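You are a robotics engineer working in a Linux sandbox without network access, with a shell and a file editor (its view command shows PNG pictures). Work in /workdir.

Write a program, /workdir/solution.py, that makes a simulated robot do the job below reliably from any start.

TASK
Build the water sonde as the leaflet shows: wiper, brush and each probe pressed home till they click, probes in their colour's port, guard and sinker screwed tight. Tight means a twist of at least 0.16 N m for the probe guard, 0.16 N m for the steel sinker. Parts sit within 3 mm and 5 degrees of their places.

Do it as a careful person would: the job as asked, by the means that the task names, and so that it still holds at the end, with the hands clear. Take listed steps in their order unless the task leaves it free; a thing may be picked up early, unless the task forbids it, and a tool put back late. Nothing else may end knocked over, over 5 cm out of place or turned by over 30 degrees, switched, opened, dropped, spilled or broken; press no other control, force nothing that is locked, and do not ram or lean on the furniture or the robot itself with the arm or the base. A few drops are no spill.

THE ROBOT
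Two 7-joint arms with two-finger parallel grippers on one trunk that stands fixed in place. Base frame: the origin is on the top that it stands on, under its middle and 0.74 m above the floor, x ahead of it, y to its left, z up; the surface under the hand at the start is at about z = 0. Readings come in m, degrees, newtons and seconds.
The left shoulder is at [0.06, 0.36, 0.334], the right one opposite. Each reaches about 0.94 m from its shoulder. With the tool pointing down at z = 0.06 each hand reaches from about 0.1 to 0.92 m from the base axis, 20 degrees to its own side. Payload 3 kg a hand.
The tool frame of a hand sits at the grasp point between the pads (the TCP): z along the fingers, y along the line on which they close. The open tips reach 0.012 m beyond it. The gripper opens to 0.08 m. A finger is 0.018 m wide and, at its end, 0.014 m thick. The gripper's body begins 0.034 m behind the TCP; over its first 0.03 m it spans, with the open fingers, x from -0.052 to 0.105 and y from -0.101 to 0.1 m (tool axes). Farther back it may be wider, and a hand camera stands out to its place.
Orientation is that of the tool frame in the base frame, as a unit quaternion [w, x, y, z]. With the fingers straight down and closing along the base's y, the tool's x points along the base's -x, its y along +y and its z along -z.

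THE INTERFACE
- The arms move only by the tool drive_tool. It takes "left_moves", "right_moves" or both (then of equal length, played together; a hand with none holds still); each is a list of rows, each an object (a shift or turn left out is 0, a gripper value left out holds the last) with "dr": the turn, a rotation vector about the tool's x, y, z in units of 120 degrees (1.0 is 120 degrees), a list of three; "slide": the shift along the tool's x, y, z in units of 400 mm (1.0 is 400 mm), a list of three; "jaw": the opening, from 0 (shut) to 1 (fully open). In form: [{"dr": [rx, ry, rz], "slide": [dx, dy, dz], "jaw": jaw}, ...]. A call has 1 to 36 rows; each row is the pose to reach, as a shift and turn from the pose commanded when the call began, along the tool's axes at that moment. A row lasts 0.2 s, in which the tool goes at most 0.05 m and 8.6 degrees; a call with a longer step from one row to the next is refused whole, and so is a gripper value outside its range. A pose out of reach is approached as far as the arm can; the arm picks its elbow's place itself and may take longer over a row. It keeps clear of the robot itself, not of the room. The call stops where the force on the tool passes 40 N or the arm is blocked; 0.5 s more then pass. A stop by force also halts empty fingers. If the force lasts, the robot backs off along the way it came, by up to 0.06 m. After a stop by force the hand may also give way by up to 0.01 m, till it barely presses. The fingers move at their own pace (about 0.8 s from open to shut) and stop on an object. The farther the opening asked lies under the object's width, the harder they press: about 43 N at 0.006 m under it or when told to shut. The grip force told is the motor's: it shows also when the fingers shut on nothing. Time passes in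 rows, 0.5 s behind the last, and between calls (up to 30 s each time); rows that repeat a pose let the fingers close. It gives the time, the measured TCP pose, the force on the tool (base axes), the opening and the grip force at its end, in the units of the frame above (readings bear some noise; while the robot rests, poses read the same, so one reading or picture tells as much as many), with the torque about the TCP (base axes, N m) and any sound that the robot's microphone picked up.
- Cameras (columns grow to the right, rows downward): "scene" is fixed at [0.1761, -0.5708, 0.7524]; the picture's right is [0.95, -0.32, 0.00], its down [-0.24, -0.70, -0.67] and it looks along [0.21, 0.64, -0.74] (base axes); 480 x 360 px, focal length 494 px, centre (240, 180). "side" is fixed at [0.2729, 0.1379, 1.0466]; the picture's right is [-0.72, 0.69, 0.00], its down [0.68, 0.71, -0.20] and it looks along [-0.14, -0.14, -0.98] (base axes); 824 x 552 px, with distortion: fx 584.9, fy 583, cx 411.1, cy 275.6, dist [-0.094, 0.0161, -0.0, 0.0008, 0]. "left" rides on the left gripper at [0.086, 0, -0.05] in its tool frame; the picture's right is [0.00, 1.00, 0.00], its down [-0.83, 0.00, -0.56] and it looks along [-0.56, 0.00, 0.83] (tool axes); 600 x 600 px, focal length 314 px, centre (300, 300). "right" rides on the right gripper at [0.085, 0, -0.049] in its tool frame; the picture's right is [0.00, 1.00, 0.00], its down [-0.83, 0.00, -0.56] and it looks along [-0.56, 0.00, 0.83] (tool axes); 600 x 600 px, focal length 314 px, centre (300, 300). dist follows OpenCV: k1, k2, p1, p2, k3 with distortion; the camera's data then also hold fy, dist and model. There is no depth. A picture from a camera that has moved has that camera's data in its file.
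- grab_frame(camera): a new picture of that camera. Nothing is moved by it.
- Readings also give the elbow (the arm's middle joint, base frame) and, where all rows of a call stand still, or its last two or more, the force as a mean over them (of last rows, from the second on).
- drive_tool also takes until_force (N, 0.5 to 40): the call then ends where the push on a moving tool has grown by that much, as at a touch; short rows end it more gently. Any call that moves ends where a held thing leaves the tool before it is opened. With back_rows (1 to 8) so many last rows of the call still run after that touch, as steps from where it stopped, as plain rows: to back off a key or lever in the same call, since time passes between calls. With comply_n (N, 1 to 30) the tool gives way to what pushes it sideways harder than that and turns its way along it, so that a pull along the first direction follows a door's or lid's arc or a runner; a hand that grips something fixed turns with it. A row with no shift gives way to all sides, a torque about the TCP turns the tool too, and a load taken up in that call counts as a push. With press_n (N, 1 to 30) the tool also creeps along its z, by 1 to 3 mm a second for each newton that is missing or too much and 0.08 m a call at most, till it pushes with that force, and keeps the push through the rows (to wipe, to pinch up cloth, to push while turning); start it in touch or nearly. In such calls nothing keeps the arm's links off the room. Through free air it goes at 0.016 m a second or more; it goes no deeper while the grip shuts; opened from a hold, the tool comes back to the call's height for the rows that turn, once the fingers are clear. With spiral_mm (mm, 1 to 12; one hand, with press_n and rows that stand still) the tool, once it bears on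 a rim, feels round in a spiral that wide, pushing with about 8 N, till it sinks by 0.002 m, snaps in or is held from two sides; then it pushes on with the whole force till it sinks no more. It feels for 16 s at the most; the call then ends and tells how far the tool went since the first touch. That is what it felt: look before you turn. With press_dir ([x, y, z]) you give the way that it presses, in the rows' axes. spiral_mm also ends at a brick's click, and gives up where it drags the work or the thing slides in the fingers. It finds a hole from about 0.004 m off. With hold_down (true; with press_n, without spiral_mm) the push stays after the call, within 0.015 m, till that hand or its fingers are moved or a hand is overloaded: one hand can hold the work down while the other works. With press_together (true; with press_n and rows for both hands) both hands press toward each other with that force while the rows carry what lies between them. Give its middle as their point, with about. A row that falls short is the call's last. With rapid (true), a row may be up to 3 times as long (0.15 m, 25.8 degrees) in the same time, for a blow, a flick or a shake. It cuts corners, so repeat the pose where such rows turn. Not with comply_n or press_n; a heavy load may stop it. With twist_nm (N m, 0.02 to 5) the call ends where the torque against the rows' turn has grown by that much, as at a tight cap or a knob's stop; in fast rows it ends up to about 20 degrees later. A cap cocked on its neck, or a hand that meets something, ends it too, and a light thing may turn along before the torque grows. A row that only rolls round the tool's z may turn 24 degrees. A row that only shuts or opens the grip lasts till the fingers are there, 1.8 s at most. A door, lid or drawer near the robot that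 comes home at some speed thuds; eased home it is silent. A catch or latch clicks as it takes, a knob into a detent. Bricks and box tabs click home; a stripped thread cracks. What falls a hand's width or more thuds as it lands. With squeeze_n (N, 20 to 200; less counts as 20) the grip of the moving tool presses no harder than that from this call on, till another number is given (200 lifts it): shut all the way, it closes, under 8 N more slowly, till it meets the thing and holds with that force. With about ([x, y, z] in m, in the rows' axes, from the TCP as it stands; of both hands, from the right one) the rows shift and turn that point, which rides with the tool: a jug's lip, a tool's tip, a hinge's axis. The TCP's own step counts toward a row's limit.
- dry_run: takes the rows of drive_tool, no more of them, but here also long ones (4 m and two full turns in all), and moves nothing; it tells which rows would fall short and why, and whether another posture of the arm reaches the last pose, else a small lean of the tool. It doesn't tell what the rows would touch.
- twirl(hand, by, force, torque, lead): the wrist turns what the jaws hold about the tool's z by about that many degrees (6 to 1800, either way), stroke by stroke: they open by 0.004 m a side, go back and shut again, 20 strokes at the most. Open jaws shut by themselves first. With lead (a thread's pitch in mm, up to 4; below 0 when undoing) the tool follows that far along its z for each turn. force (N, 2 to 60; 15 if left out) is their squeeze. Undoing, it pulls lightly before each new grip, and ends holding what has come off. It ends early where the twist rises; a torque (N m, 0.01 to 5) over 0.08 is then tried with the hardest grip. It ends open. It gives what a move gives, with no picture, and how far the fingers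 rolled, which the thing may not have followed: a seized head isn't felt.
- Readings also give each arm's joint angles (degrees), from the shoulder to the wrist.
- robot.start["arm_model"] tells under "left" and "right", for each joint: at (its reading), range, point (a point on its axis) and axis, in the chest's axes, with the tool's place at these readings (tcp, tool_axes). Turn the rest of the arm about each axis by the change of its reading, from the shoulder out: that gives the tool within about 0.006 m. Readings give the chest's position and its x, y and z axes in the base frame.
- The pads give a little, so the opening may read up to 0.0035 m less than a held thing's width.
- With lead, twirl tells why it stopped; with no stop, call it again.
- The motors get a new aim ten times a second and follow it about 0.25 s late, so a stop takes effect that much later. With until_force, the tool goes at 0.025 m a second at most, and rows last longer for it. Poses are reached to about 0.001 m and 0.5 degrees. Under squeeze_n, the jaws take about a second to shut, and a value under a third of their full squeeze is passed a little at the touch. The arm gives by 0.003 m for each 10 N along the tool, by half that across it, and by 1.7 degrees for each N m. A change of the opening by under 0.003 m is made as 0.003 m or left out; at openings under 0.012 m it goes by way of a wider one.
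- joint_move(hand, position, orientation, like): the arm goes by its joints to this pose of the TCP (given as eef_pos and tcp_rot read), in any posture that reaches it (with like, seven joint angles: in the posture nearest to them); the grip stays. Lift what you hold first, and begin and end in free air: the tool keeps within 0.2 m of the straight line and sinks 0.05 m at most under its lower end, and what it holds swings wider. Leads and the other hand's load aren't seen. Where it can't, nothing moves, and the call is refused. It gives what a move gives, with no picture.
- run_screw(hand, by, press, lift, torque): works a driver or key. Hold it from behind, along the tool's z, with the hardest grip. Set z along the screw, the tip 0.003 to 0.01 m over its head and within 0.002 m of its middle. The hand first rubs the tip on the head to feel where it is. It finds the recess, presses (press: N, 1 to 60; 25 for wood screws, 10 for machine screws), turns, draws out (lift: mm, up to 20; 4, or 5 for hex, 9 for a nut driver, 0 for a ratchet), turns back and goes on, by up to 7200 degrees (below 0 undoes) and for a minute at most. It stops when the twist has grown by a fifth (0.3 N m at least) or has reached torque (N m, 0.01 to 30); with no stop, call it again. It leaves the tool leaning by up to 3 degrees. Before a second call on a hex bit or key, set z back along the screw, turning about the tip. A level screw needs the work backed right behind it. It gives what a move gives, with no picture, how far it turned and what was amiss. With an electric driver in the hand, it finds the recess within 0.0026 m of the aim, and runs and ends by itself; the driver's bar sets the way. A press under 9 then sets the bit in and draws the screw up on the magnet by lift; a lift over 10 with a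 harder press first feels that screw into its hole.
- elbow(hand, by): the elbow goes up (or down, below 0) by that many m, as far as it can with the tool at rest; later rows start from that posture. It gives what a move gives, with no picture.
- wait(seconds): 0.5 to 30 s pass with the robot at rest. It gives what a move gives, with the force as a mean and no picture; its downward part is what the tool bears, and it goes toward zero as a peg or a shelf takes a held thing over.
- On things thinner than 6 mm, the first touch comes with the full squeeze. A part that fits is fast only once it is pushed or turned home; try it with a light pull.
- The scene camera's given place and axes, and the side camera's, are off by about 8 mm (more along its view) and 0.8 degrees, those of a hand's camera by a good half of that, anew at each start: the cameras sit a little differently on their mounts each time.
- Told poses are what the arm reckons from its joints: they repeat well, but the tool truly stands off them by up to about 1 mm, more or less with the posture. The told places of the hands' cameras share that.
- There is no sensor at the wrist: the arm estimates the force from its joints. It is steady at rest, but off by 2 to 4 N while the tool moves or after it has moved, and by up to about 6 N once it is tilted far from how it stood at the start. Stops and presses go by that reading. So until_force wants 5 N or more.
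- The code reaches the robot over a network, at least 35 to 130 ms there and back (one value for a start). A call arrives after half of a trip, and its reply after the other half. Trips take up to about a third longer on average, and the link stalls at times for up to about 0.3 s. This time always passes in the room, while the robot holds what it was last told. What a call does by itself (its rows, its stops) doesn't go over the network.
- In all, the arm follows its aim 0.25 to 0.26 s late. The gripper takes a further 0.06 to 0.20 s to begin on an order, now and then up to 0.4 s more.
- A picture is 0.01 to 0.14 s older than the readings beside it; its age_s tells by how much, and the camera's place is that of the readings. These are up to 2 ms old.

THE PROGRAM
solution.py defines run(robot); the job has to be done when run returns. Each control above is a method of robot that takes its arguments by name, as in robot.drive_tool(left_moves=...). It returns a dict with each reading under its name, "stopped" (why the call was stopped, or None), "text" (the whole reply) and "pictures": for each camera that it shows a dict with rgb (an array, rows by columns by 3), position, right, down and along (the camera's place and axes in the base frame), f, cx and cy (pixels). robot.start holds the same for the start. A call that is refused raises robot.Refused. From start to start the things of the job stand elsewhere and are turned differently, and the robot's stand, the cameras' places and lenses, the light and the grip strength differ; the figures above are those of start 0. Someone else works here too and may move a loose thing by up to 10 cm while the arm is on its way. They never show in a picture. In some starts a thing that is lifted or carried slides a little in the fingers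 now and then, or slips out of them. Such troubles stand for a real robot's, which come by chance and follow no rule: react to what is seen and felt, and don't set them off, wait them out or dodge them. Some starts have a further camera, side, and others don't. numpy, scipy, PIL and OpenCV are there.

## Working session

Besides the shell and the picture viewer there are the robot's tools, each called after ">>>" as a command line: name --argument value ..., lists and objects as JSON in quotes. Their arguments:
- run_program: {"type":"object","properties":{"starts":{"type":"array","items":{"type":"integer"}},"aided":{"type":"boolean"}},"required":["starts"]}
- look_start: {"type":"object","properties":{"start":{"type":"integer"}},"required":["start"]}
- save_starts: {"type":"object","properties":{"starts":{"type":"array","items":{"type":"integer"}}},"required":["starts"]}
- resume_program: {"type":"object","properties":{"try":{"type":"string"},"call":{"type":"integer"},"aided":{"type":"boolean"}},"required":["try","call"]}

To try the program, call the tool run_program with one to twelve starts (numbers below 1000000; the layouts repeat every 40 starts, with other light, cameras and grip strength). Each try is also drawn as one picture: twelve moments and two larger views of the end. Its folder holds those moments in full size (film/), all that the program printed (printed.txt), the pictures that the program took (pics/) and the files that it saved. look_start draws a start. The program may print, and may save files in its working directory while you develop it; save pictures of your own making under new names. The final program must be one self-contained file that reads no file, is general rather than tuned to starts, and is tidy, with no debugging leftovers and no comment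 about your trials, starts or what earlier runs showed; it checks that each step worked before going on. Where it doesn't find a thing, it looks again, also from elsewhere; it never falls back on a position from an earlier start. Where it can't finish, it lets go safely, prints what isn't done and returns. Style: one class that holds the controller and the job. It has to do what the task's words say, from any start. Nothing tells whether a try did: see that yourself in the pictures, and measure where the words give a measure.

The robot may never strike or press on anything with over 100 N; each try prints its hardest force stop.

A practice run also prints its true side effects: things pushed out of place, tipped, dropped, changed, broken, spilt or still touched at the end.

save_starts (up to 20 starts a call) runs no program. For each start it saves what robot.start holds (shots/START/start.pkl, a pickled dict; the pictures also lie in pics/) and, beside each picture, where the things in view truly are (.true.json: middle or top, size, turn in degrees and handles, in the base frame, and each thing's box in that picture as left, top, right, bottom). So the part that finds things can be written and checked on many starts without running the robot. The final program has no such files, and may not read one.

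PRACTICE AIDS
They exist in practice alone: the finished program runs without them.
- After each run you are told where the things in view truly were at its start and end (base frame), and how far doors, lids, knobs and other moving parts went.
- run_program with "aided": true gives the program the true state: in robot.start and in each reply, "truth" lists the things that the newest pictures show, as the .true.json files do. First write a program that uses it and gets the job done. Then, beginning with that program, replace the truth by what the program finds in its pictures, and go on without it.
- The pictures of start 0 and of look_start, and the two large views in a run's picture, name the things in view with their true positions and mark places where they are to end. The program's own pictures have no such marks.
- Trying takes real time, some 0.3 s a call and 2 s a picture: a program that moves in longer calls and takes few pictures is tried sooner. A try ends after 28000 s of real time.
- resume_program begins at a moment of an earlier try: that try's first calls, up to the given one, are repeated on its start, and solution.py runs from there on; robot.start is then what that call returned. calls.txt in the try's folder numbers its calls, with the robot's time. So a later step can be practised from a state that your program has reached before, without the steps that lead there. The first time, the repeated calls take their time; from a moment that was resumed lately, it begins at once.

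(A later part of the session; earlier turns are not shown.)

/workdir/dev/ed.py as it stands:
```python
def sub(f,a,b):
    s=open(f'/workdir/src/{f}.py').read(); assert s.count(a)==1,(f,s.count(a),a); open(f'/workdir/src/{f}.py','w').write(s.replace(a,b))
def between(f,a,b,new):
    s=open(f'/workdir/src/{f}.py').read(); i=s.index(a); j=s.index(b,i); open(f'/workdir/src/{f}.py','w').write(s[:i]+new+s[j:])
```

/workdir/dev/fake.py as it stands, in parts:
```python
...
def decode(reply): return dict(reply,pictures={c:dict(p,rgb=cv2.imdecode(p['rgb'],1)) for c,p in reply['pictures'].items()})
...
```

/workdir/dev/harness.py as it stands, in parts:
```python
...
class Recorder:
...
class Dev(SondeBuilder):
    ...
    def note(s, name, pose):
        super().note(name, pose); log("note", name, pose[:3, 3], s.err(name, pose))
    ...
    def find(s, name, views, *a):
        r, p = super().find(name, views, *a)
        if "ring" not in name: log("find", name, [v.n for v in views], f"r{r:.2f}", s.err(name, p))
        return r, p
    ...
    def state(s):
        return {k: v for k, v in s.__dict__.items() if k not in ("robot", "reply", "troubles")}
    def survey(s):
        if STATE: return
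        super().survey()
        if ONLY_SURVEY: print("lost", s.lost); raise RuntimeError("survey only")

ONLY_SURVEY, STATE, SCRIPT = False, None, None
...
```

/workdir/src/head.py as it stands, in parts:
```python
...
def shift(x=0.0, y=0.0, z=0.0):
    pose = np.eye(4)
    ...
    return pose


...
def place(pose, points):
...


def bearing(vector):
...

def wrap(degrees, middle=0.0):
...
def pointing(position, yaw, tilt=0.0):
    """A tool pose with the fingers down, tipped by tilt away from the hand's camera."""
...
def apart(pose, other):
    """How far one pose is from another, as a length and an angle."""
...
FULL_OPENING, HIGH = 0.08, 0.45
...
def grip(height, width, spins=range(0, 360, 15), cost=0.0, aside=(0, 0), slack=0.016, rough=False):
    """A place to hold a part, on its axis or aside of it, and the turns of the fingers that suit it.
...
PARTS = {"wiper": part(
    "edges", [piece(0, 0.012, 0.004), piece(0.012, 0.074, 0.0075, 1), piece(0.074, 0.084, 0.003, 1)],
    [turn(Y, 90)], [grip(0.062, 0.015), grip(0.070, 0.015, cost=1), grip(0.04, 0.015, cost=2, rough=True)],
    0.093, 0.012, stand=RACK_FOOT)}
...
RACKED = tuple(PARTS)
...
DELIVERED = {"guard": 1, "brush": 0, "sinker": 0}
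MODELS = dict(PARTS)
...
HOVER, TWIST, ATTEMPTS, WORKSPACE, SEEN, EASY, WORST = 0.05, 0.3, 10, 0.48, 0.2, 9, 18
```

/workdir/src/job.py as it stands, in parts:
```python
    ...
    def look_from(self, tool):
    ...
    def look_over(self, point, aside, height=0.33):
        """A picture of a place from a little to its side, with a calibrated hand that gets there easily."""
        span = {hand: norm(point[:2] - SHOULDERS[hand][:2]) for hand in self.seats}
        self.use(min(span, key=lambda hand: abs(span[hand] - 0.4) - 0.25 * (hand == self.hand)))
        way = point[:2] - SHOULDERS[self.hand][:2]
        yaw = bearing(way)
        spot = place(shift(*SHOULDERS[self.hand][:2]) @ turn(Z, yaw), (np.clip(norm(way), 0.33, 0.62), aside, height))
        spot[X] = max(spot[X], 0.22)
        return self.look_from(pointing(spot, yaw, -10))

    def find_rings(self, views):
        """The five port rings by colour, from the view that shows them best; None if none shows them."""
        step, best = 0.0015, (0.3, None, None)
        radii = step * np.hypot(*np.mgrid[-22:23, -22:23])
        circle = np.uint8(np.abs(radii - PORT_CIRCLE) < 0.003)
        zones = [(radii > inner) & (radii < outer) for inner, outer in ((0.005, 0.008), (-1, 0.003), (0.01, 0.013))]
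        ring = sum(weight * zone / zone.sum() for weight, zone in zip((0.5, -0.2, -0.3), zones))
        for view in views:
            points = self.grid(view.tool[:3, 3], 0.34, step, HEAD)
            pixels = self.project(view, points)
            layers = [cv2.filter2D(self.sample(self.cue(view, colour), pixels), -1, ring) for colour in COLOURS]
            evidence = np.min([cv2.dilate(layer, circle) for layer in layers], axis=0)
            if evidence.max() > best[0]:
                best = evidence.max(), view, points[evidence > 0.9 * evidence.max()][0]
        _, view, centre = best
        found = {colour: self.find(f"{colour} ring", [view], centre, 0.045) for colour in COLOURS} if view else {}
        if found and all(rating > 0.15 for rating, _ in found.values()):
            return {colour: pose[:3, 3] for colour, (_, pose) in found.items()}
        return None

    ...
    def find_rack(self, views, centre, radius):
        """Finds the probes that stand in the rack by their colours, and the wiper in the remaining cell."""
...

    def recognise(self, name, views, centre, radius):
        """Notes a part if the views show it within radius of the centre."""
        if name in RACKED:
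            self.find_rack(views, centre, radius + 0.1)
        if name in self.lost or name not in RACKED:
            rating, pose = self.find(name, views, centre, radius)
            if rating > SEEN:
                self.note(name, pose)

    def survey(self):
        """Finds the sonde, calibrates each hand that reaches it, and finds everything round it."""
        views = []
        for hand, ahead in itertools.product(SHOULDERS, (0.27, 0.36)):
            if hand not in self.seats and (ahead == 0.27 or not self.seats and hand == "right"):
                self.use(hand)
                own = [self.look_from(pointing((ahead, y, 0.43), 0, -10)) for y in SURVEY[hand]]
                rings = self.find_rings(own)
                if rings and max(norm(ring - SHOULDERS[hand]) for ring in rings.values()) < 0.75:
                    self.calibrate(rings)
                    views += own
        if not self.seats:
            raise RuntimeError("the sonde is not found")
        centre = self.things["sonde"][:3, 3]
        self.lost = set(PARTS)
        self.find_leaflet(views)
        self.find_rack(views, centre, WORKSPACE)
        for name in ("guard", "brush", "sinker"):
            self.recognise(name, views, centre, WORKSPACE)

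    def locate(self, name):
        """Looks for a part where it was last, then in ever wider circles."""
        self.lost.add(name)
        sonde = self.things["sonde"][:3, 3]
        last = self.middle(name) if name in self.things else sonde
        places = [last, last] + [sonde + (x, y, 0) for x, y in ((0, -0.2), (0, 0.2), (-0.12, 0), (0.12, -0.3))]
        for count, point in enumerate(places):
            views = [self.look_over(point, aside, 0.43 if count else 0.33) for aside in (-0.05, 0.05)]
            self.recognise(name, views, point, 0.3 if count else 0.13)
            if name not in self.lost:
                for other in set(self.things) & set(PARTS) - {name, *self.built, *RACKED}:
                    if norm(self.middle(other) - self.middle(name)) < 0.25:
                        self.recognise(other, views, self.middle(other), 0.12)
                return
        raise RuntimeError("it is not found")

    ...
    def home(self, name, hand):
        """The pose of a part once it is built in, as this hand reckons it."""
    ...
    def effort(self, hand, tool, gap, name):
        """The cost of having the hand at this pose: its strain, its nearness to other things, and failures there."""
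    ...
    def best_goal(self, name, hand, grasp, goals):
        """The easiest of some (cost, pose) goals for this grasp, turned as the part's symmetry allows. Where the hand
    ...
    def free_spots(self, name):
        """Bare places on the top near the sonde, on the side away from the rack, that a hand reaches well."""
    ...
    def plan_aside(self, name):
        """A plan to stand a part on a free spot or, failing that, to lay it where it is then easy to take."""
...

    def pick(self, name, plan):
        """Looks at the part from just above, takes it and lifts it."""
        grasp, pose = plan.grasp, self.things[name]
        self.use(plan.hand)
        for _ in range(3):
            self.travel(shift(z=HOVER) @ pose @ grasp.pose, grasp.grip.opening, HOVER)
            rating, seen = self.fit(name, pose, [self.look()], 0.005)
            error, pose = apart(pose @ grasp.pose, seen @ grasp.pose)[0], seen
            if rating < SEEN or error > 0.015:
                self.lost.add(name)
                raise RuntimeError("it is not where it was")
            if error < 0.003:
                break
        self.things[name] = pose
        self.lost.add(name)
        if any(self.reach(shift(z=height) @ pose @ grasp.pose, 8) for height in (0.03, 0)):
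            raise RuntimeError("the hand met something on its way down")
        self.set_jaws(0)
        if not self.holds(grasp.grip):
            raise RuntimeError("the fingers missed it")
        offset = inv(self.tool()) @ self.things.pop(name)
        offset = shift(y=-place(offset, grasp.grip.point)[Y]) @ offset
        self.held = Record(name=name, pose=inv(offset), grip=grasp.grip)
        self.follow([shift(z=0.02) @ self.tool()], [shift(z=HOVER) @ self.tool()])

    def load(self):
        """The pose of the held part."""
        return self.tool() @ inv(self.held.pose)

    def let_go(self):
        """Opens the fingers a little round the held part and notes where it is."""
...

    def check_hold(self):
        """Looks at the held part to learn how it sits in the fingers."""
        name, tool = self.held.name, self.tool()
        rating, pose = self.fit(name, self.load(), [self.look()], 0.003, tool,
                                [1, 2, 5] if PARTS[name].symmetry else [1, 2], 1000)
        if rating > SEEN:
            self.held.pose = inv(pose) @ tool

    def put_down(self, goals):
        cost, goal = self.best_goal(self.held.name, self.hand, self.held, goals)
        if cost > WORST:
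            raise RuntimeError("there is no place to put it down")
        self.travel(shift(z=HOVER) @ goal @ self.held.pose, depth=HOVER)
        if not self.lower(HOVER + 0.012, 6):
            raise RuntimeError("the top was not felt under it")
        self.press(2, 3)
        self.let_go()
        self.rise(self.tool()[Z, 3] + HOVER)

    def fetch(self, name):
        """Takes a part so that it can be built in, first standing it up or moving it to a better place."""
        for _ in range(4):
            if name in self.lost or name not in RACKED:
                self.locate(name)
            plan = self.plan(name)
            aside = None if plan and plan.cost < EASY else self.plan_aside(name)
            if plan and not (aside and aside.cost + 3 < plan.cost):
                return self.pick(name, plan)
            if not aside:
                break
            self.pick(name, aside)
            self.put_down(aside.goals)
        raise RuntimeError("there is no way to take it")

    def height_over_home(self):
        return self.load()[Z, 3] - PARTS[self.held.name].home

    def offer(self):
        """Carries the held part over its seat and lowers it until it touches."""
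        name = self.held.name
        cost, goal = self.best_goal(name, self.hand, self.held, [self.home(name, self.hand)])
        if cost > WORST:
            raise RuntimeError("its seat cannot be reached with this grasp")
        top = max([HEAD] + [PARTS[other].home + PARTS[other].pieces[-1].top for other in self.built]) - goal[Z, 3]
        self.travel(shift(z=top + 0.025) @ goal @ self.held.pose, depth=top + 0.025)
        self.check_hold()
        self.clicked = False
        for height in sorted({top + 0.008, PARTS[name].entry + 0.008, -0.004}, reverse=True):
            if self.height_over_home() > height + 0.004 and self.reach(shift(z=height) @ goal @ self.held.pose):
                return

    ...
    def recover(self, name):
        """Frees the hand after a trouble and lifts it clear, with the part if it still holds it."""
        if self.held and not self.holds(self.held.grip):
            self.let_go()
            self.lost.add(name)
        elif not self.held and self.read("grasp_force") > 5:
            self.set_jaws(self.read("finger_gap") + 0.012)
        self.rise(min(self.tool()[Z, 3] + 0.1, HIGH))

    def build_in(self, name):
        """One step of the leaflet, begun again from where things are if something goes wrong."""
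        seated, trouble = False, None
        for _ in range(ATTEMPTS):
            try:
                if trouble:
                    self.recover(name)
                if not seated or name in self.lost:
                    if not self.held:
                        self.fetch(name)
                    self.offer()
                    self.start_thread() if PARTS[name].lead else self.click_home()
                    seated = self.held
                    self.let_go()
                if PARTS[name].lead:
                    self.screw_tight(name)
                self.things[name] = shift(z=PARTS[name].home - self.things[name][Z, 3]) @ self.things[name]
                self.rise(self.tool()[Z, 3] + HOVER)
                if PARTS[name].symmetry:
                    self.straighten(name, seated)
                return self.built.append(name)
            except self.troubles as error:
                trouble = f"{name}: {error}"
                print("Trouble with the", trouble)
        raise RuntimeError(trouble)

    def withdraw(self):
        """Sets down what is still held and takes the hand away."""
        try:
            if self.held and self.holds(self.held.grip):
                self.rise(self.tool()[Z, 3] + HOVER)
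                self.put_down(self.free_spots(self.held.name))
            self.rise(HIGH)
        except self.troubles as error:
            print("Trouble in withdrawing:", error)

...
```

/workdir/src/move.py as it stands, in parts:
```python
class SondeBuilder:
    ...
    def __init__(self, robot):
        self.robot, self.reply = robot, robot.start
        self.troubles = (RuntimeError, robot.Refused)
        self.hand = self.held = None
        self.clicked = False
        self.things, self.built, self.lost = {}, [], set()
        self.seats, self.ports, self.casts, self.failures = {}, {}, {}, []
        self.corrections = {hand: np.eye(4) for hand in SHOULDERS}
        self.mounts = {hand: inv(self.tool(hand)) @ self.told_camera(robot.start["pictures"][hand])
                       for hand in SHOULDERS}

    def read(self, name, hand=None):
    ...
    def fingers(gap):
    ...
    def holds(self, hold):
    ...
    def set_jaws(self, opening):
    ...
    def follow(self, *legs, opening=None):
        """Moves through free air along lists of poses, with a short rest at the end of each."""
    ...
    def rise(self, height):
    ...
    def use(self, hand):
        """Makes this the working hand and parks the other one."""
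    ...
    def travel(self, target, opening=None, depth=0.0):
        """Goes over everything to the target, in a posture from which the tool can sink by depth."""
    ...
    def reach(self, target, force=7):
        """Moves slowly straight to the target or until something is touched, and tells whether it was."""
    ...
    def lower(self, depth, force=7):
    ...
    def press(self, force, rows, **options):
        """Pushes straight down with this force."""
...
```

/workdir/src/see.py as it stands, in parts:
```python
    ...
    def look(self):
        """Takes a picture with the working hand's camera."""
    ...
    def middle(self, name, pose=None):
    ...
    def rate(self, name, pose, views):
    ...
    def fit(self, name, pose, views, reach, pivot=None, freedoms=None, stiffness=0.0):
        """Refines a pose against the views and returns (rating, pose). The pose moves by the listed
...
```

```bash
cd /workdir && cat mk.sh rs.sh && ls dev && cat dev/harness.py && cat dev/fake.py && cat dev/ed.py && cat dev/pl.py && cat dev/lg.sh && ls runs | tail -30 && nproc && df -h . | tail -1
```

```text
#!/bin/bash
# mk.sh [dev [extra python line]]
cd /workdir
cat src/head.py src/move.py src/see.py src/job.py > solution.py
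if [ "$1" = dev ]; then cat dev/harness.py >> solution.py; echo "$2" >> solution.py; fi
python -c "import solution" && wc -l solution.py; rm -rf __pycache__
#!/bin/bash
# rs.sh state.pkl [script.py]
cd /workdir; ./mk.sh dev "STATE = '$(base64 -w0 $1)'"; [ -n "$2" ] && cat $2 >> solution.py; true
ba.py
base.py
crop.py
e1.py
ed.py
ex1.py
ex10.py
ex11.py
ex12.py
ex2.py
ex3.py
ex4.py
ex5.py
ex6.py
ex7.py
ex8.py
ex9.py
fake.py
grid.py
harness.py
hp.py
kin.py
lay.py
layouts.pkl
lg.sh
ov.py
ov2.py
pl.py
sl.py
t1.py
t2.py
t3.py
t4.py
t5.py
t6.py
top.py


# ======================================================================= development harness
import pickle, time, traceback
np.set_printoptions(precision=4, suppress=True, linewidth=220)
TRUE = {"wiper": "wiper motor", "red probe": "conductivity probe", "yellow probe": "oxygen probe", "green probe": "turbidity probe",
        "blue probe": "acidity probe", "purple probe": "nitrate probe", "brush": "wiper brush", "guard": "probe guard", "sinker": "steel sinker"}
LOG = None
def log(*a):
    if LOG: print(*a, file=LOG, flush=True)
    else: print(*a)

class Recorder:
    def __init__(s, robot):
        s.r, s.start, s.Refused, s.n, s.truth = robot, robot.start, robot.Refused, 0, {}
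        s.f = open("rec.pkl", "wb"); s.save("start", {}, robot.start)
    def save(s, name, kw, reply):
        reply = dict(reply)
        for t in reply.get("truth") or []: s.truth[t["name"]] = t
        reply["pictures"] = {c: dict(p, rgb=cv2.imencode(".png", p["rgb"])[1]) for c, p in (reply.get("pictures") or {}).items() if c in SHOULDERS}
        pickle.dump((name, kw, reply), s.f); s.f.flush()
    def __getattr__(s, name):
        def call(**kw):
            s.n += 1
            try: l = getattr(s.r, name)(**kw)
            except s.Refused as e:
                log(f"  #{s.n} {name} REFUSED {e}"); pickle.dump((name, kw, str(e)), s.f); raise
            s.save(name, kw, l)
            h = kw.get("hand") or ("left" if "left_moves" in kw else "right")
            if name in ("drive_tool", "joint_move", "elbow"):
                known = ("time", "left_", "right_", "chest", "left j", "right j", "stops so", "truth")
                extra = [x[:200] for x in l["text"].split("\n") if not x.startswith(known)]
                opt = {k: v for k, v in kw.items() if not k.endswith("moves") and k not in ("press_dir", "hand", "position", "orientation", "like")}
                f = lambda k, d: " ".join(f"{v:.{d}f}" for v in l[h + k])
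                log(f"  #{s.n} t{l['time']} {h[0]} {len(kw.get(h + '_moves', ''))or 'JM'} {opt or ''} p[{f('_eef_pos', 4)}] F[{f('_force', 0)}] Tz{l[h + '_wrist_torque'][2]:.2f} g{l[h + '_finger_gap']} q[{f('_joint angles', 0)}]", *extra)
            elif name == "dry_run" and "short" in l["text"]: log(f"  #{s.n} dry", l["text"][:300])
            return l
        return call

class Dev(SondeBuilder):
    def err(s, name, pose):
        t = s.robot.truth.get(TRUE.get(name))
        if not t or pose is None: return ""
        e = (place(pose, (0, 0, PARTS[name].pieces[-1].top / 2)) - t["centre"]) * 1e3
        return f"err[{e[0]:.1f} {e[1]:.1f} {e[2]:.1f}] yaw {bearing(pose[:2, X] if pose[Z, Z] > .9 else pose[:2, Z]):.1f} true {t['yaw']} tilt {t['tilt']}"
    def look(s):
        v = super().look(); v.n = s.robot.n; return v
    def note(s, name, pose):
        super().note(name, pose); log("note", name, pose[:3, 3], s.err(name, pose))
    def fit(s, name, pose, views, reach, *a):
        r, p = super().fit(name, pose, views, reach, *a)
        if a or reach == 0.005 or reach == 0.004 and len(views) == 1 and name == 'brush': log("held" if a else "hover", name, f"#{views[0].n} r{r:.2f} d", (p - pose)[:3, 3].round(4) * 1e3, s.err(name, p))
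        return r, p
    def find(s, name, views, *a):
        r, p = super().find(name, views, *a)
        if "ring" not in name: log("find", name, [v.n for v in views], f"r{r:.2f}", s.err(name, p))
        return r, p
    def calibrate(s, rings):
        super().calibrate(rings); c = s.corrections[s.hand]; p = s.seats[s.hand]
        log("calib", s.hand, c[:3, 3].round(4) * 1e3, spin_of(c).round(2), "sonde", p[:2, 3], round(bearing(p[:2, X]), 2), {k: round(bearing(v[:2, 3])) for k, v in s.ports.items()})
    def plan(s, name, goals=None):
        t = time.time(); p = super().plan(name, goals)
        log("plan", name, len(goals or ""), p and f"{p.hand} tilt {p.grasp.tilt} w {p.grasp.grip.width} cost {p.cost:.1f}", f"{time.time() - t:.1f}s"); return p
    def recover(s, name):
        log("RECOVER", name); super().recover(name)
    def build_in(s, name):
        if name in s.built: return
        log("=====", name, "after call", s.robot.n); pickle.dump(s.state(), open(f"state_{s.robot.n}.pkl", "wb")); super().build_in(name)
    def state(s):
        return {k: v for k, v in s.__dict__.items() if k not in ("robot", "reply", "troubles")}
    def survey(s):
        if STATE: return
        super().survey()
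        if ONLY_SURVEY: print("lost", s.lost); raise RuntimeError("survey only")

ONLY_SURVEY, STATE, SCRIPT = False, None, None
def run(robot):
    global LOG
    LOG = open("log.txt", "w")
    if STATE:
        import base64
        b = Dev.__new__(Dev); b.__dict__.update(pickle.loads(base64.b64decode(STATE)), robot=Recorder(robot), reply=robot.start, troubles=(RuntimeError, robot.Refused))
    else: b = Dev(Recorder(robot))
    try: SCRIPT(b) if SCRIPT else b.work()
    except Exception: print(traceback.format_exc()[-900:])
    print("time", b.reply["time"])
import sys,pickle,glob,time,json
src=''.join(open(f'/workdir/{f}.py').read() for f in('src/head','src/move','src/see','src/job','dev/harness'))
open('/tmp/all.py','w').write(src); exec(compile(src,'/tmp/all.py','exec'))
class Refused(Exception): pass
def records(run):
    out=[]; f=open(glob.glob(f'/workdir/runs/{run}*/rec.pkl')[0],'rb')
    while True:
        try: out.append(pickle.load(f))
        except EOFError: return out
def decode(reply): return dict(reply,pictures={c:dict(p,rgb=cv2.imdecode(p['rgb'],1)) for c,p in reply['pictures'].items()})
class Replay:
    """Plays back a recorded try; stops where the program leaves the record."""
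    def __init__(s,run,upto=10**9):
        s.rec=records(run); s.start=decode(s.rec[0][2]); s.Refused=Refused; s.n=0; s.truth={}; s.upto=upto
    def __getattr__(s,name):
        def call(**kw):
            s.n+=1
            if s.n>=len(s.rec) or s.n>s.upto or s.rec[s.n][0]!=name: raise EOFError(s.n)
            r=s.rec[s.n][2]
            if isinstance(r,str): raise Refused(r)
            for t in r.get('truth') or []: s.truth[t['name']]=t
            return decode(r)
        return call
def draw(b,view,items,s=2):
    im=np.clip(view.rgb[...,::-1]*170/np.median(view.light),0,255).astype(np.uint8); im[~view.clear]=im[~view.clear]*0.75; im=cv2.resize(im,None,fx=s,fy=s,interpolation=cv2.INTER_CUBIC)
    for n,p in items:
        if p is not None:
            for w,o in b.outlines(view,MODELS[n],p): cv2.polylines(im,[np.round(((o+.5)*s-.5)*16).astype(np.int32)],True,(0,255,255),1,cv2.LINE_AA,4)
    return np.ascontiguousarray(im[::-1,::-1])
def allviews(run,b=None):
    """Every picture of a try as a view, with the call number and the truth at that time."""
    rec=records(run); b=b or Dev(Record(start=decode(rec[0][2]),Refused=Refused,truth={},n=0)); last=rec[0][2]; V=[]
    for n,(name,kw,r) in enumerate(rec):
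        if isinstance(r,str): continue
        if 'left_finger_gap' in r: last=r
        if name=='grab_frame':
            h=kw['camera']; v=b.make_view(decode(r)['pictures'][h],h,last[h+'_finger_gap']); v.n=n; v.truth={t['name']:t for t in r.get('truth') or []}; V.append(v)
    return b,V
def surveyed(run):
    """Replays the calibration of a try and returns the builder and all views."""
    class D(Dev):
        def find_leaflet(s,views): raise EOFError
    global LOG
    LOG=open('/dev/null','w'); b=D(Replay(run))
    try: b.survey()
    except EOFError: pass
    b.__class__=Dev; LOG=None
    return allviews(run,b)
def true_guard(t): return shift(*t['centre'][:2],0.0425)@turn(Z,t['yaw']-90)@turn(Y,90)@shift(z=-0.0655)
def crop(b,v,im,point,half,size=300):
    c=b.project(v,np.array(point)); r=half*v.f/norm(b.camera(v)[:3,3]-point); s=im.shape[0]/600
    c=(599-c+.5)*s; k=size/(2*r*s); return cv2.warpAffine(im,np.array([[k,0,size/2-k*c[0]],[0,k,size/2-k*c[1]]]),(size,size),flags=cv2.INTER_CUBIC)
def restored(path):
    b=Dev.__new__(Dev); b.__dict__.update(pickle.load(open(path,'rb')),robot=Record(truth={},n=0)); return b
def sub(f,a,b):
    s=open(f'/workdir/src/{f}.py').read(); assert s.count(a)==1,(f,s.count(a),a); open(f'/workdir/src/{f}.py','w').write(s.replace(a,b))
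def between(f,a,b,new):
    s=open(f'/workdir/src/{f}.py').read(); i=s.index(a); j=s.index(b,i); open(f'/workdir/src/{f}.py','w').write(s[:i]+new+s[j:])
from fake import *
L=pickle.load(open('layouts.pkl','rb'))
def setup(s):
    d=pickle.load(open(f'/workdir/shots/{s}/start.pkl','rb')); b=SondeBuilder(Record(start=d,Refused=Refused)); b.hand='right'
    c=L[s]['sonde']; c=(0.24,-0.04) if c[0]<0.26 else (0.29,round(c[1]*20)/20); S=shift(*c); b.things['sonde']=S
    b.seats={h:S for h in SHOULDERS if norm(S[:2,3]-SHOULDERS[h][:2])<0.7}
    b.ports={k:turn(Z,a+180)@shift(-PORT_CIRCLE) for k,a in{'red':-108,'yellow':-36,'green':36,'blue':180,'purple':108}.items()}
    T={t['name']:t for t in L[s]['things'] if t['name']!='leaflet' or abs(t['centre'][1]-c[1])<0.3}
    w=T['wiper motor']; rack=shift(*w['centre'][:2])@turn(Z,w['yaw'])@shift(-0.05,0.025); b.things['rack']=rack
    for n,cell in zip(RACKED,((.05,-.025),(-.05,-.025),(.05,.025),(0,-.025),(0,.025),(-.05,.025))): b.things[n]=shift(*place(rack,(*cell,RACK_FOOT)))
    if 'leaflet' in T: t=T['leaflet']; b.things['easel']=shift(*t['centre'][:2])@turn(Z,t['yaw']+90)@shift(0.098)
    else: b.things['easel']=shift(0.70,c[1])
    b.things['leaflet']=b.things['easel']@shift(-0.195)@MODELS['leaflet'].rests[0]
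    t=T['wiper brush']; b.things['brush']=shift(*t['centre'][:2])@turn(Z,t['yaw'])
    t=T['probe guard']; b.things['guard']=true_guard(dict(t,yaw=t['yaw']+7.6)); b.things['sinker']=shift(*T['steel sinker']['centre'][:2])
    return b
def tag(p): return f"{p.hand[0]}{'w' if p.grasp.grip.width==0.068 else 'x' if p.grasp.grip.rough else ''}{p.grasp.tilt or ''}{'~' if p.grasp.cost>p.grasp.grip.cost+abs(p.grasp.tilt)/12+0.5 else ''}:{p.cost:.0f}"
def steps(b,n):
    txt=''
    for k in range(4):
        p=b.plan(n)
        q=None if p and p.cost<EASY else b.plan_aside(n)
        if p and not(q and q.cost+3<p.cost): b.hand=p.hand; return txt+tag(p)
        if not q: return txt+'FAIL'
        b.hand=q.hand; g=b.best_goal(n,q.hand,q.grasp,q.goals)[1]; r=PARTS[n].rests[int(g[Z,Z]<.9)]
        b.things[n]=min((shift(*b.middle(n,g)[:2])@turn(Z,y)@r for y in range(0,360,5)),key=lambda p:norm((p-g)[:3,X if n=='brush' else Z])); txt+=tag(q)+f"{'S' if g[Z,Z]>.9 else 'L'}>"
    return txt+'LOOP'
def sim(s,names=PARTS):
    b=setup(s); out=[]; t0=time.time()
    for n in PARTS:
        txt=steps(b,n) if n in names else ''
        b.things[n]=b.home(n,b.hand); b.built.append(n); out.append(txt)
    print(s,' '.join(out),f'{time.time()-t0:.0f}s',flush=True)
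if __name__=='__main__':
    for s in map(int,sys.argv[1:]): sim(s,DELIVERED)
#!/bin/bash
# lg.sh run from [to]
sed -n "/===== $2/,/===== ${3:-zzz}/p" /workdir/runs/$1*/log.txt | sed "s/stopped in row/STOP row/; s/(the readings.*//; s/; the commanded.*//; s/(left hand)://; s/(right hand)://; s/the force on the tool changed.*/touch/; s/the torque grew.*/twist/; s/'//g; s/until_force/uf/" | cut -c1-${W:-190}
014_start0
015_start42
015_start44
015_start48
015_start49
016_start48
016_start49
017_start48
017_start49
017_start54
018_start48
019_start48
020_start48
021_start48
022_start0
022_start48
022_start49
023_start48
024_start48
025_start41
025_start42
025_start43
025_start45
025_start46
025_start47
025_start50
025_start51
025_start52
025_start53
026_start45
2
/dev/vda        252G  2.8G   79G   4% /
```

View /workdir/start0/pics/000_scene.png

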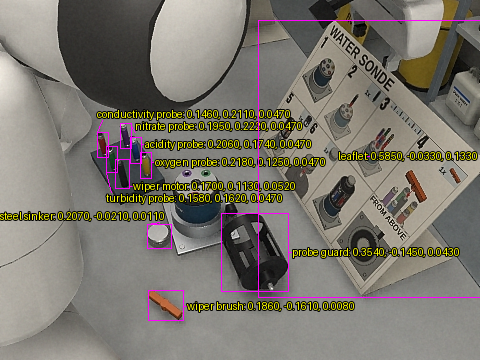

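```bash
cd /workdir && for d in runs/025_*; do echo "== $d"; cut -c1-170 $d/printed.txt | uniq -c | head -14; done; cat dev/sl.py; ls runs/025_start41
```

```text
== runs/025_start41
      1 Trouble with the blue probe: it slipped out of the fingers
      1 Trouble with the blue probe: stopped in row 9 (right hand): the force on the tool passed its limit at 40 N (the readings are from after the stop); the commanded pose is n
      4 Trouble with the brush: a pose is out of reach
      1 Trouble with the guard: it slipped out of the fingers
      3 Trouble with the guard: the hand met something on its way down
      1 Trouble with the guard: the fingers missed it
      1 Trouble with the guard: it is not where it was
      1 Stopped (guard: it is not where it was). Not built in: guard, sinker
      1 time 529.0
== runs/025_start42
      1 Trouble with the green probe: it slipped out of the fingers
      2 Trouble with the green probe: it is not where it was
      1 Trouble with the green probe: the fingers missed it
      2 Trouble with the green probe: it is not where it was
      1 Stopped (green probe: it is not where it was). Not built in: green probe, blue probe, purple probe, brush, guard, sinker
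      1 time 316.5
== runs/025_start43
      1 The sonde is built.
      1 time 588.9
== runs/025_start45
      2 Trouble with the guard: a pose is out of reach
      2 Trouble with the guard: it found no way there; nothing moved
      1 Trouble with the guard: it is not where it was
      1 Trouble with the guard: a pose is out of reach
      1 Stopped (guard: a pose is out of reach). Not built in: guard, sinker
      1 time 391.1
== runs/025_start46
      1 Trouble with the blue probe: it slipped out of the fingers
      3 Trouble with the guard: a pose is out of reach
      3 Trouble with the guard: there is no way to take it
      1 Stopped (guard: there is no way to take it). Not built in: guard, sinker
      1 time 472.2
== runs/025_start47
      1 Trouble with the green probe: it slipped out of the fingers
      1 Trouble with the brush: the fingers missed it
      6 Trouble with the guard: a pose is out of reach
      1 Stopped (guard: a pose is out of reach). Not built in: guard, sinker
      1 time 522.6
== runs/025_start50
      2 Trouble with the red probe: it found no way there; nothing moved
      2 Trouble with the green probe: it found no way there; nothing moved
      1 Trouble with the sinker: it slipped out of the fingers
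      5 Trouble with the sinker: it did not find its thread
      1 Stopped (sinker: it did not find its thread). Not built in: sinker
      1 time 896.4
== runs/025_start51
      1 Trouble with the guard: it is not where it was
      1 Trouble with the guard: it slipped out of the fingers
      1 Trouble with the guard: stopped in row 9 (right hand): the force on the tool passed its limit at 40 N (the readings are from after the stop); the commanded pose is now th
      1 Trouble with the guard: it is not where it was
      1 Trouble with the guard: stopped in row 3 (right hand): the force on the tool passed its limit at 40 N (the readings are from after the stop); the commanded pose is now th
      1 Trouble with the guard: it is not where it was
      1 Stopped (guard: it is not where it was). Not built in: guard, sinker
      1 time 444.5
== runs/025_start52
      1 Trouble with the sinker: a pose is out of reach
      5 Trouble with the sinker: it found no way there; nothing moved
      1 Stopped (sinker: it found no way there; nothing moved). Not built in: sinker
      1 time 500.6
== runs/025_start53
      1 The sonde is built.
      1 time 605.7
from fake import *
# slides and drops of held parts, from the truth
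INV={v:k for k,v in TRUE.items()}
for d in sorted(glob.glob(f'/workdir/runs/{sys.argv[1]}*')):
    run=d.split('/')[-1]; rec=records(run); base={}; prev=None; out=[]
    for n,(name,kw,r) in enumerate(rec):
        if isinstance(r,str) or name not in('drive_tool','joint_move','elbow'): continue
        h=kw.get('hand') or ('left' if 'left_moves' in kw else 'right'); b=SondeBuilder.__new__(SondeBuilder); b.reply=r; T=b.tool(h)
        P={INV[t['name']]:t for t in r.get('truth') or [] if t['name'] in INV}
        if r[h+'_grasp_force']>10:
            if not base:
                c=[(norm(np.array(t['centre'])-T[:3,3]),k) for k,t in P.items()]
                if c and min(c)[0]<0.07: k=min(c)[1]; base=dict(k=k,p=place(inv(T),P[k]['centre']),t=r['time'],z=T[2,3])
            elif base['k'] in P and not base.get('gone'):
                p=place(inv(T),P[base['k']]['centre']); dd=p-base['p']; t=P[base['k']]
                if norm(dd)>0.0028:
                    out.append(f"#{n} {base['k']} {name[:1]}{len(kw.get(h+'_moves',''))}{[k for k in kw if k in('press_n','until_force','twist_nm')] or ''} dt{r['time']-base['t']:.1f} z{prev:.2f}>{T[2,3]:.2f} d{(dd*1e3).round().astype(int)} gap{r[h+'_finger_gap']} at{t['centre']} tilt{t['tilt']} {r.get('heard') or ''}"); base['p']=p; base['gone']=norm(dd)>0.03
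        else: base={}
        prev=T[2,3]
    print(run); print('\n'.join('   '+o for o in out))
calls.txt
film
film.png
log.txt
pics
printed.txt
rec.pkl
solution.py
state_103.pkl
state_126.pkl
state_161.pkl
state_180.pkl
state_253.pkl
state_49.pkl
state_68.pkl
state_86.pkl
```

```bash
cd /workdir/dev && (python sl.py 025; python sl.py 022) 2>&1 | grep -v "twist_nm\|press_n" | cut -c1-170
```

```text
025_start41
   #133 blue probe d2 dt1.3 z0.07>0.12 d[-1  0 51] gap0.0 at[0.211, 0.154, 0.047] tilt0 
   #272 guard d9 dt3.0 z0.09>0.39 d[-343    7   67] gap0.0 at[0.322, -0.18, 0.068] tilt122 thud
025_start42
   #109 green probe d21 dt5.0 z0.12>0.20 d[-17 -17 162] gap0.0 at[0.316, -0.022, 0.014] tilt79 thud
025_start43

025_start45

025_start46
   #128 blue probe d2 dt1.2 z0.07>0.12 d[ 1  1 51] gap0.0 at[0.324, 0.13, 0.047] tilt0 
025_start47
   #113 green probe d2 dt1.1 z0.07>0.12 d[ 1  0 50] gap0.0 at[0.152, 0.031, 0.047] tilt0 
025_start50
   #295 sinker d16 dt3.2 z0.07>0.20 d[ 13 -54 185] gap0.0 at[0.165, -0.169, 0.011] tilt180 
025_start51
   #219 guard d22 dt4.4 z0.09>0.17 d[-90 -50 111] gap0.0 at[0.348, -0.079, 0.062] tilt156 thud
025_start52

025_start53

022_start0
   #273 sinker d3 dt36.0 z0.24>0.24 d[1 0 3] gap0.0409 at[0.29, 0.0, 0.229] tilt0 
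022_start48

022_start49
```

```bash
cd /workdir/dev && cat > /tmp/e.py <<'EOF'
from ed import *
between('job','    def pick(self, name, plan):','    def load(self):','''    def pick(self, name, plan):
        """Looks at the part from above, takes it and lifts it. Until that has worked, the grasp counts as failed."""
        grasp, pose, hover = plan.grasp, self.things[name], HOVER * (3 if name == "guard" else 1)
        self.use(plan.hand)
        self.failures.append((self.hand, pose @ grasp.pose))
        for _ in range(3):
            self.travel(shift(z=hover) @ pose @ grasp.pose, grasp.grip.opening, hover)
            rating, seen = self.fit(name, pose, [self.look()], 0.005)
            error, pose = apart(pose @ grasp.pose, seen @ grasp.pose)[0], seen
            if rating < SEEN or error > 0.015:
                self.lost.add(name)
                raise RuntimeError("it is not where it was")
            if error < 0.003:
                break
        self.things[name] = pose
        self.lost.add(name)
        if hover > HOVER:
            self.follow([shift(z=HOVER) @ pose @ grasp.pose])
        if any(self.reach(shift(z=height) @ pose @ grasp.pose, 8) for height in (0.03, 0)):
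            raise RuntimeError("the hand met something on its way down")
        self.set_jaws(0)
        if not self.holds(grasp.grip):
            raise RuntimeError("the fingers missed it")
        self.failures.pop()
        offset = inv(self.tool()) @ self.things.pop(name)
        offset = shift(y=-place(offset, grasp.grip.point)[Y]) @ offset
        self.held = Record(name=name, pose=inv(offset), grip=grasp.grip, origin=pose, goals=plan.goals, offers=0)
        self.follow([shift(z=0.02) @ self.tool()], [shift(z=HOVER) @ self.tool()])

''')
between('job','    def check_hold(self):','    def height_over_home(self):','''    def check_hold(self):
        """Looks at the held part, and takes note if it has clearly slid in the fingers."""
        name, tool, views = self.held.name, self.tool(), [self.look()]
        rating, pose = self.fit(name, self.load(), views, 0.003, tool,
                                [1, 2, 5] if PARTS[name].symmetry else [1, 2], 1000)
        if rating > max(SEEN, self.rate(name, self.load(), views) + 0.05) and name != "sinker":
            self.held.pose = inv(pose) @ tool

    def put_down(self, goals=None):
        """Sets the held part down at one of the goals, or else where it was taken, and draws the hand off it."""
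        name = self.held.name
        cost, goal = self.best_goal(name, self.hand, self.held, [*(goals or ()), (EASY, self.held.origin)])
        if not np.isfinite(cost):
            raise RuntimeError("there is no place to put it down")
        self.travel(shift(z=HOVER) @ goal @ self.held.pose, depth=HOVER)
        for _ in range(3):
            if self.load()[Z, 3] > goal[Z, 3] + 0.006:
                self.lower(self.tool()[Z, 3], 6)
        self.press(2, 3)
        self.let_go()
        self.lost.add(name)
        back = self.tool() @ shift(z=-0.025)
        self.follow([back], [shift(z=HOVER) @ back])

    def fetch(self, name):
        """Takes a part so that it can be built in, first standing it up or moving it to a better place."""
        for _ in range(5):
            if name in self.lost or name not in RACKED:
                self.locate(name)
            plan = self.plan(name)
            aside = None if plan and plan.cost < EASY else self.plan_aside(name)
            if plan and not (aside and aside.cost + 3 < plan.cost):
                return self.pick(name, plan)
            if not aside:
                break
            self.pick(name, aside)
            self.put_down(aside.goals)
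        raise RuntimeError("there is no way to take it")

''')
sub('job','''        cost, goal = self.best_goal(name, self.hand, self.held, [self.home(name, self.hand)])
        if cost > WORST:
''','''        self.held.offers += 1
        cost, goal = self.best_goal(name, self.hand, self.held, [(0, self.home(name, self.hand))])
        if cost > WORST + len(self.failures):
''')
sub('job','''        """Frees the hand after a trouble and lifts it clear, with the part if it still holds it."""''','''        """Frees the hand after a trouble and lifts it clear. A part that it still holds is kept for another
        offer, unless it was only to be moved or has been refused before."""''')
sub('job','''        self.rise(min(self.tool()[Z, 3] + 0.1, HIGH))
''','''        self.rise(min(self.tool()[Z, 3] + 0.1, HIGH))
        if self.held and (self.held.goals or self.held.offers > 1):
            self.put_down(self.held.goals)
''')
sub('job','''        seated, trouble = False, None
''','''        seated, trouble, self.failures = False, None, []
''')
sub('job','''                self.put_down(self.free_spots(self.held.name))''','''                self.put_down(self.held.goals)''')
sub('job','''        spot[X] = max(spot[X], 0.22)
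        return self.look_from(pointing(spot, yaw, -10))''','''        spot[X] = max(spot[X], 0.22)
        ahead = (point - spot)[:2] @ way / norm(way)
        return self.look_from(pointing(spot, yaw, np.clip(bearing((height, ahead)), -20, 20) - 10))''')
EOF
PYTHONPATH=. python /tmp/e.py && cd .. && ./mk.sh
```

```text
1232 solution.py
```

```bash
cd /workdir && PYTHONPATH=dev python -c "
from ed import *
sub('job','[*(goals or ()), (EASY, self.held.origin)]','[*(goals or ()), (WORST, self.held.origin)]')" && for n in guard sinker brush wiper "green probe"; do for k in find hover held; do echo -n "$n $k: "; cat runs/025_*/log.txt | grep "^$k $n" | sed 's/.* r\(-\?[0-9.]*\) .*/\1/' | sort | tr '\n' ' '; echo; done; done; cat runs/025_*/log.txt | grep "^hover guard\|^held guard\|^held sinker" | cut -c1-120
```

```text
guard find: 0.26 0.45 0.45 0.47 0.47 0.48 0.48 0.50 0.52 0.53 0.54 0.54 0.55 0.56 0.56 0.57 0.57 0.58 0.59 0.59 0.61 0.61 0.61 0.61 0.61 0.61 0.61 0.62 0.62 0.62 0.62 0.63 0.63 0.63 0.66 0.66 0.67 0.67 0.67 0.67 0.68 0.68 0.68 0.68 0.68 0.68 0.68 0.69 0.69 0.70 0.70 0.71 0.71 0.72 0.72 0.72 0.73 0.74 0.76 
guard hover: 0.11 0.16 0.17 0.17 0.23 0.24 0.27 0.27 0.28 0.30 0.31 0.31 0.36 0.37 0.38 0.39 0.43 0.51 0.54 0.55 0.56 0.57 0.59 0.69 0.70 0.75 
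guard held: 0.37 0.40 0.54 0.55 
sinker find: 0.15 0.35 0.37 0.41 0.42 0.42 0.43 0.43 0.43 0.44 0.46 0.46 0.49 0.52 0.53 0.54 0.55 0.56 0.58 0.58 0.58 0.59 0.59 0.60 0.60 0.62 0.62 0.62 0.62 0.63 0.63 0.65 0.65 0.66 0.66 0.66 0.66 0.67 0.67 0.68 0.68 0.69 0.69 0.70 0.70 0.73 0.75 0.75 0.75 0.76 0.76 
sinker hover: 0.39 0.42 0.49 0.50 0.52 
sinker held: 0.26 0.26 0.27 0.27 0.28 0.34 0.38 
brush find: 0.76 0.77 0.77 0.79 0.80 0.80 0.80 0.81 0.82 0.83 0.83 0.83 0.83 0.84 0.85 0.85 0.85 0.85 0.86 0.86 0.87 0.87 0.87 0.87 0.88 
brush hover: 0.56 0.57 0.57 0.57 0.59 0.59 0.60 0.60 0.80 0.81 0.81 0.81 0.82 0.82 0.84 0.84 0.85 0.87 0.87 0.88 0.88 0.90 0.91 0.91 0.91 0.91 0.92 
brush held: 0.43 0.62 0.73 0.73 0.73 0.73 0.74 0.74 0.75 
wiper find: 
wiper hover: 0.40 0.48 0.49 0.50 0.51 0.52 0.53 0.56 0.58 0.60 
wiper held: 0.35 0.35 0.35 0.37 0.37 0.40 0.40 0.41 0.44 0.46 
green probe find: 0.47 0.52 0.55 0.57 0.59 
green probe hover: 0.46 0.48 0.48 0.49 0.53 0.60 0.61 0.83 0.83 0.83 0.83 0.84 0.84 0.85 0.85 0.86 0.86 0.86 0.87 0.87 
green probe held: 0.66 0.66 0.67 0.69 0.70 0.72 0.74 0.75 0.75 
hover guard #267 r0.55 d [ 1.3 -0.9  0. ] err[-0.1 -0.5 -0.5] yaw 151.3 true -127.0 tilt 90
hover guard #284 r0.38 d [-3.3  5.6  0. ] err[-5.9 4.5 -11.5] yaw -19.4 true 138.0 tilt 143
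hover guard #287 r0.36 d [-0.  -0.4  0. ] err[-6.0 4.1 -11.5] yaw -19.3 true 138.0 tilt 143
hover guard #299 r0.27 d [-3.5  1.1  0. ] err[-4.0 3.0 -11.5] yaw -29.1 true 140.0 tilt 143
hover guard #302 r0.28 d [0.5 2.5 0. ] err[-4.4 4.0 -11.5] yaw -30.6 true 140.0 tilt 143
hover guard #314 r0.31 d [-3.7  0.2  0. ] err[-5.2 1.3 -11.5] yaw -32.2 true 139.0 tilt 143
hover guard #317 r0.31 d [1.1 1.8 0. ] err[-4.7 2.3 -11.5] yaw -33.1 true 139.0 tilt 143
hover guard #329 r0.24 d [11.  10.2  0. ] err[7.7 8.3 -11.5] yaw -34.6 true 140.0 tilt 143
hover guard #332 r0.23 d [-2.1 -2.7  0. ] err[7.0 7.7 -11.5] yaw -32.4 true 140.0 tilt 143
hover guard #346 r0.17 d [0.3 0.3 0. ] err[0.6 -2.3 -11.5] yaw 89.3 true -164.0 tilt 143
hover guard #193 r0.51 d [-1.3  0.4  0. ] err[-0.8 0.9 -0.5] yaw -10.3 true 71.0 tilt 90
hover guard #219 r0.70 d [ 1.3 -0.   0. ] err[0.6 -0.2 -0.5] yaw 0.0 true -1.0 tilt 0
held guard #227 r0.37 d [ 1.5  0.1 -0. ] err[1.5 1.6 -0.7] yaw 152.8 true 152.0 tilt 1
held sinker #288 r0.38 d [ 0.   0.3 -0.4] err[0.2 0.1 -0.3] yaw 144.0 true 69.0 tilt 0
hover guard #236 r0.27 d [-10.  -18.7   0. ] err[-8.9 -19.6 -0.5] yaw -107.0 true -26.0 tilt 90
hover guard #208 r0.39 d [ 0.4 -0.9  0. ] err[-1.0 -1.5 -0.5] yaw 79.4 true 161.0 tilt 90
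hover guard #229 r0.69 d [ 0.5 -0.1  0. ] err[-1.2 -0.7 -0.5] yaw 0.0 true -31.0 tilt 0
held guard #236 r0.40 d [-0.8 -0.1 -1.3] err[-0.7 -1.6 -1.0] yaw 36.0 true 5.0 tilt 0
held sinker #313 r0.28 d [-0.   0.   0.3] err[-0.4 -0.6 0.1] yaw -9.5 true -1.0 tilt 180
held sinker #333 r0.27 d [-0.1  0.1  0.2] err[-0.3 -0.8 -0.0] yaw -9.0 true -1.0 tilt 179
held sinker #353 r0.27 d [ 0.2 -0.1  0.3] err[-0.5 -0.1 0.0] yaw -8.8 true -1.0 tilt 179
held sinker #373 r0.26 d [-0.1  0.   0.2] err[0.3 -0.6 0.6] yaw -9.2 true -1.0 tilt 180
held sinker #393 r0.26 d [ 0.  -0.  -0.4] err[-0.1 -1.0 -0.3] yaw -9.0 true -1.0 tilt 180
hover guard #200 r0.17 d [0.5 4.8 0. ] err[1.8 6.9 -0.5] yaw 74.0 true 156.0 tilt 90
hover guard #213 r0.37 d [ 0.5 -1.4  0. ] err[-0.7 -1.3 -0.5] yaw 74.4 true 156.0 tilt 90
hover guard #242 r0.11 d [-3.8  9.   0. ] err[7.1 1.7 -11.5] yaw -174.4 true -15.0 tilt 143
hover guard #255 r0.30 d [ 5.3 -7.8  0. ] err[5.2 0.6 -11.5] yaw 176.9 true -12.0 tilt 141
hover guard #270 r0.16 d [ 0.2 -5.   0. ] err[0.6 -3.7 -11.5] yaw 176.7 true -8.0 tilt 143
hover guard #226 r0.54 d [-0.1  1.1  0. ] err[0.8 0.6 -0.5] yaw 38.4 true 121.0 tilt 90
hover guard #247 r0.75 d [0.3 0.2 0. ] err[0.6 0.5 -0.5] yaw 0.0 true -28.0 tilt 0
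held guard #254 r0.55 d [ 0.1  0.  -0.7] err[0.7 -0.1 -1.5] yaw -36.2 true -64.0 tilt 0
hover guard #199 r0.56 d [2.7 0.4 0. ] err[0.7 0.2 -0.5] yaw -104.6 true -23.0 tilt 90
hover guard #202 r0.57 d [ 0.1 -0.2  0. ] err[0.8 0.1 -0.5] yaw -104.6 true -23.0 tilt 90
hover guard #223 r0.43 d [0.7 1.  0. ] err[0.6 2.4 -0.5] yaw -90.4 true 0.0 tilt 90
hover guard #244 r0.59 d [0.4 0.1 0. ] err[0.4 0.7 -0.5] yaw 0.0 true 53.0 tilt 0
held guard #251 r0.54 d [ 0.8 -0.  -0.7] err[1.0 0.8 -1.0] yaw -17.9 true 35.0 tilt 0
held sinker #303 r0.34 d [-0.  -0.3 -0.7] err[-1.1 -0.3 -0.4] yaw -171.3 true -124.0 tilt 0
```

```bash
cd /workdir/dev && cat > /tmp/e.py <<'EOF'
from ed import *
sub('job',''' + 0.05) and name != "sinker":''',''' + 0.05):''')
sub('job','''    def find_rings(self, views):''','''    def look_closely(self, name, point):
        """Pictures of a place from up to three sides, from near by and where little is in the way."""
        options, views, size = [], [], MODELS[name].pieces[-1].top
        for hand, yaw, distance in itertools.product(self.seats, range(0, 360, 20), np.array([0.12, 0.19, 0.26]) + size):
            tool = pointing(point, yaw) @ shift(*-place(self.mounts[hand], (0, 0, distance)))
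            blocked = self.distance(np.linspace(point, place(tool, self.mounts[hand][:3, 3]), 20)[1:], (name,)) < 0.005
            cost = self.effort(hand, tool, FULL_OPENING, None) + 15 * distance + 4 * blocked.any()
            options.append(Record(cost=cost, hand=hand, yaw=yaw, tool=tool))
        while len(views) < 3 and options:
            best = min(options, key=lambda option: option.cost + 2 * (option.hand != self.hand))
            if best.cost > WORST:
                break
            options = [option for option in options if abs(wrap(option.yaw - best.yaw)) > 70]
            with suppress(RuntimeError):
                self.use(best.hand)
                views.append(self.look_from(best.tool))
        return views

    def find_rings(self, views):''')
between('job','    def recognise(self, name, views, centre, radius):','    def survey(self):','''    def recognise(self, name, views, centre, radius, least=SEEN):
        """Notes a part if the views show it within radius of the centre, lying in a way that is expected."""
        if name in RACKED:
            self.find_rack(views, centre, radius + 0.1)
        if name in self.lost or name not in RACKED:
            rating, pose = self.find(name, views, centre, radius, self.rests[name])
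            if rating > least:
                self.note(name, pose)

''')
sub('job','''        for name in ("guard", "brush", "sinker"):
            self.recognise''','''        for name in DELIVERED:
            self.recognise''')
sub('job','''                        self.recognise(other, views, self.middle(other), 0.12)
                return
''','''                        self.recognise(other, views, self.middle(other), 0.12, 2 * SEEN)
                return
            self.rests[name] = PARTS[name].rests
''')
sub('move','''        self.corrections = {''','''        self.rests = {name: [model.rests[DELIVERED.get(name, 0)]] for name, model in PARTS.items()}
        self.corrections = {''')
sub('job','''        self.let_go()
        self.lost.add(name)
        back =''','''        self.let_go()
        self.lost.add(name)
        self.rests[name] = [min(PARTS[name].rests, key=lambda rest: norm(rest[Z, 1:3] ** 3 - goal[Z, 1:3] ** 3))]
        back =''')
EOF
PYTHONPATH=. python /tmp/e.py && python - <<'EOF'
import re
s=open('/workdir/dev/harness.py').read()
s=s.replace("""robot=Recorder(robot), reply=robot.start, troubles=(RuntimeError, robot.Refused))
""","""robot=Recorder(robot), reply=robot.start, troubles=(RuntimeError, robot.Refused))
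        b.__dict__.setdefault("failures", []); b.__dict__.setdefault("rests", {n: [m.rests[DELIVERED.get(n, 0)]] for n, m in PARTS.items()})
""")
open('/workdir/dev/harness.py','w').write(s)
EOF
cd .. && ./mk.sh dev
```

```text
1341 solution.py
```

```bash
cd /workdir && PYTHONPATH=dev python -c "
from ed import *
sub('job','key=lambda rest: norm(rest[Z, 1:3] ** 3 - goal[Z, 1:3] ** 3))]','key=lambda rest: abs(rest[Z, Z] - goal[Z, Z]))]')" 
sed -n '1,3p;190,193p' runs/025_start45/calls.txt | cut -c1-200; for s in 41 45 46 47 50 51 52; do echo $s $(grep "=====" runs/025_start$s/log.txt | sed 's/===== //; s/ after call /:/; s/ probe//'); done; ls runs/026_start45; head -3 runs/026_start45/calls.txt
```

```text
1 1.0 s drive_tool
2 4.6 s joint_move
3 4.7 s dry_run
190 321.8 s drive_tool
191 321.8 s grab_frame
192 325.1 s drive_tool
193 328.5 s joint_move
41 wiper:49 red:68 yellow:86 green:103 blue:126 purple:161 brush:180 guard:253
45 wiper:51 red:73 yellow:90 green:108 blue:128 purple:145 brush:162 guard:185
46 wiper:51 red:67 yellow:84 green:104 blue:121 purple:162 brush:181 guard:231
47 wiper:49 red:68 yellow:85 green:103 blue:139 purple:160 brush:180 guard:233
50 wiper:52 red:75 yellow:101 green:119 blue:141 purple:158 brush:176 guard:199 sinker:271
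51 wiper:51 red:67 yellow:84 green:101 blue:121 purple:138 brush:161 guard:188
52 wiper:52 red:68 yellow:86 green:106 blue:126 purple:146 brush:163 guard:217 sinker:294
calls.txt
film
film.png
log.txt
pics
printed.txt
probe.pkl
rec.pkl
solution.py
1 1.0 s drive_tool
2 4.6 s joint_move
3 4.7 s dry_run
```

```bash
cd /workdir && cat > dev/mkstates.py <<'EOF'
import sys,pickle,base64,os,re
out=[]
for p in sys.argv[1:]:
    n=int(re.search(r'state_(\d+)',p)[1]); f=open(os.path.dirname(p)+'/rec.pkl','rb'); q=None
    for k in range(n+1):
        r=pickle.load(f)[2]
        if not isinstance(r,str) and 'left_joint angles' in r: q=list(r['left_joint angles'])+list(r['right_joint angles'])
    out.append((q,base64.b64encode(open(p,'rb').read()).decode()))
print('STATE =',repr(out))
EOF
cat > rs.sh <<'EOF'
#!/bin/bash
# rs.sh state.pkl... [script.py]
cd /workdir; ./mk.sh dev; python dev/mkstates.py $(printf "%s\n" "$@" | grep pkl$) >> solution.py; for a in "$@"; do [[ $a == *.py ]] && cat $a >> solution.py; done; true
EOF
python - <<'EOF'
s=open('/workdir/dev/harness.py').read()
s=s.replace("""        b = Dev.__new__(Dev); b.__dict__.update(pickle.loads(base64.b64decode(STATE)),""","""        q = np.r_[robot.start["left_joint angles"], robot.start["right_joint angles"]]; state = min(STATE, key=lambda s: norm(q - s[0]))[1]
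        b = Dev.__new__(Dev); b.__dict__.update(pickle.loads(base64.b64decode(state)),""")
open('/workdir/dev/harness.py','w').write(s)
EOF
./rs.sh runs/025_start45/state_185.pkl runs/025_start47/state_180.pkl runs/025_start52/state_163.pkl runs/025_start46/state_181.pkl
```

```text
1342 solution.py
```

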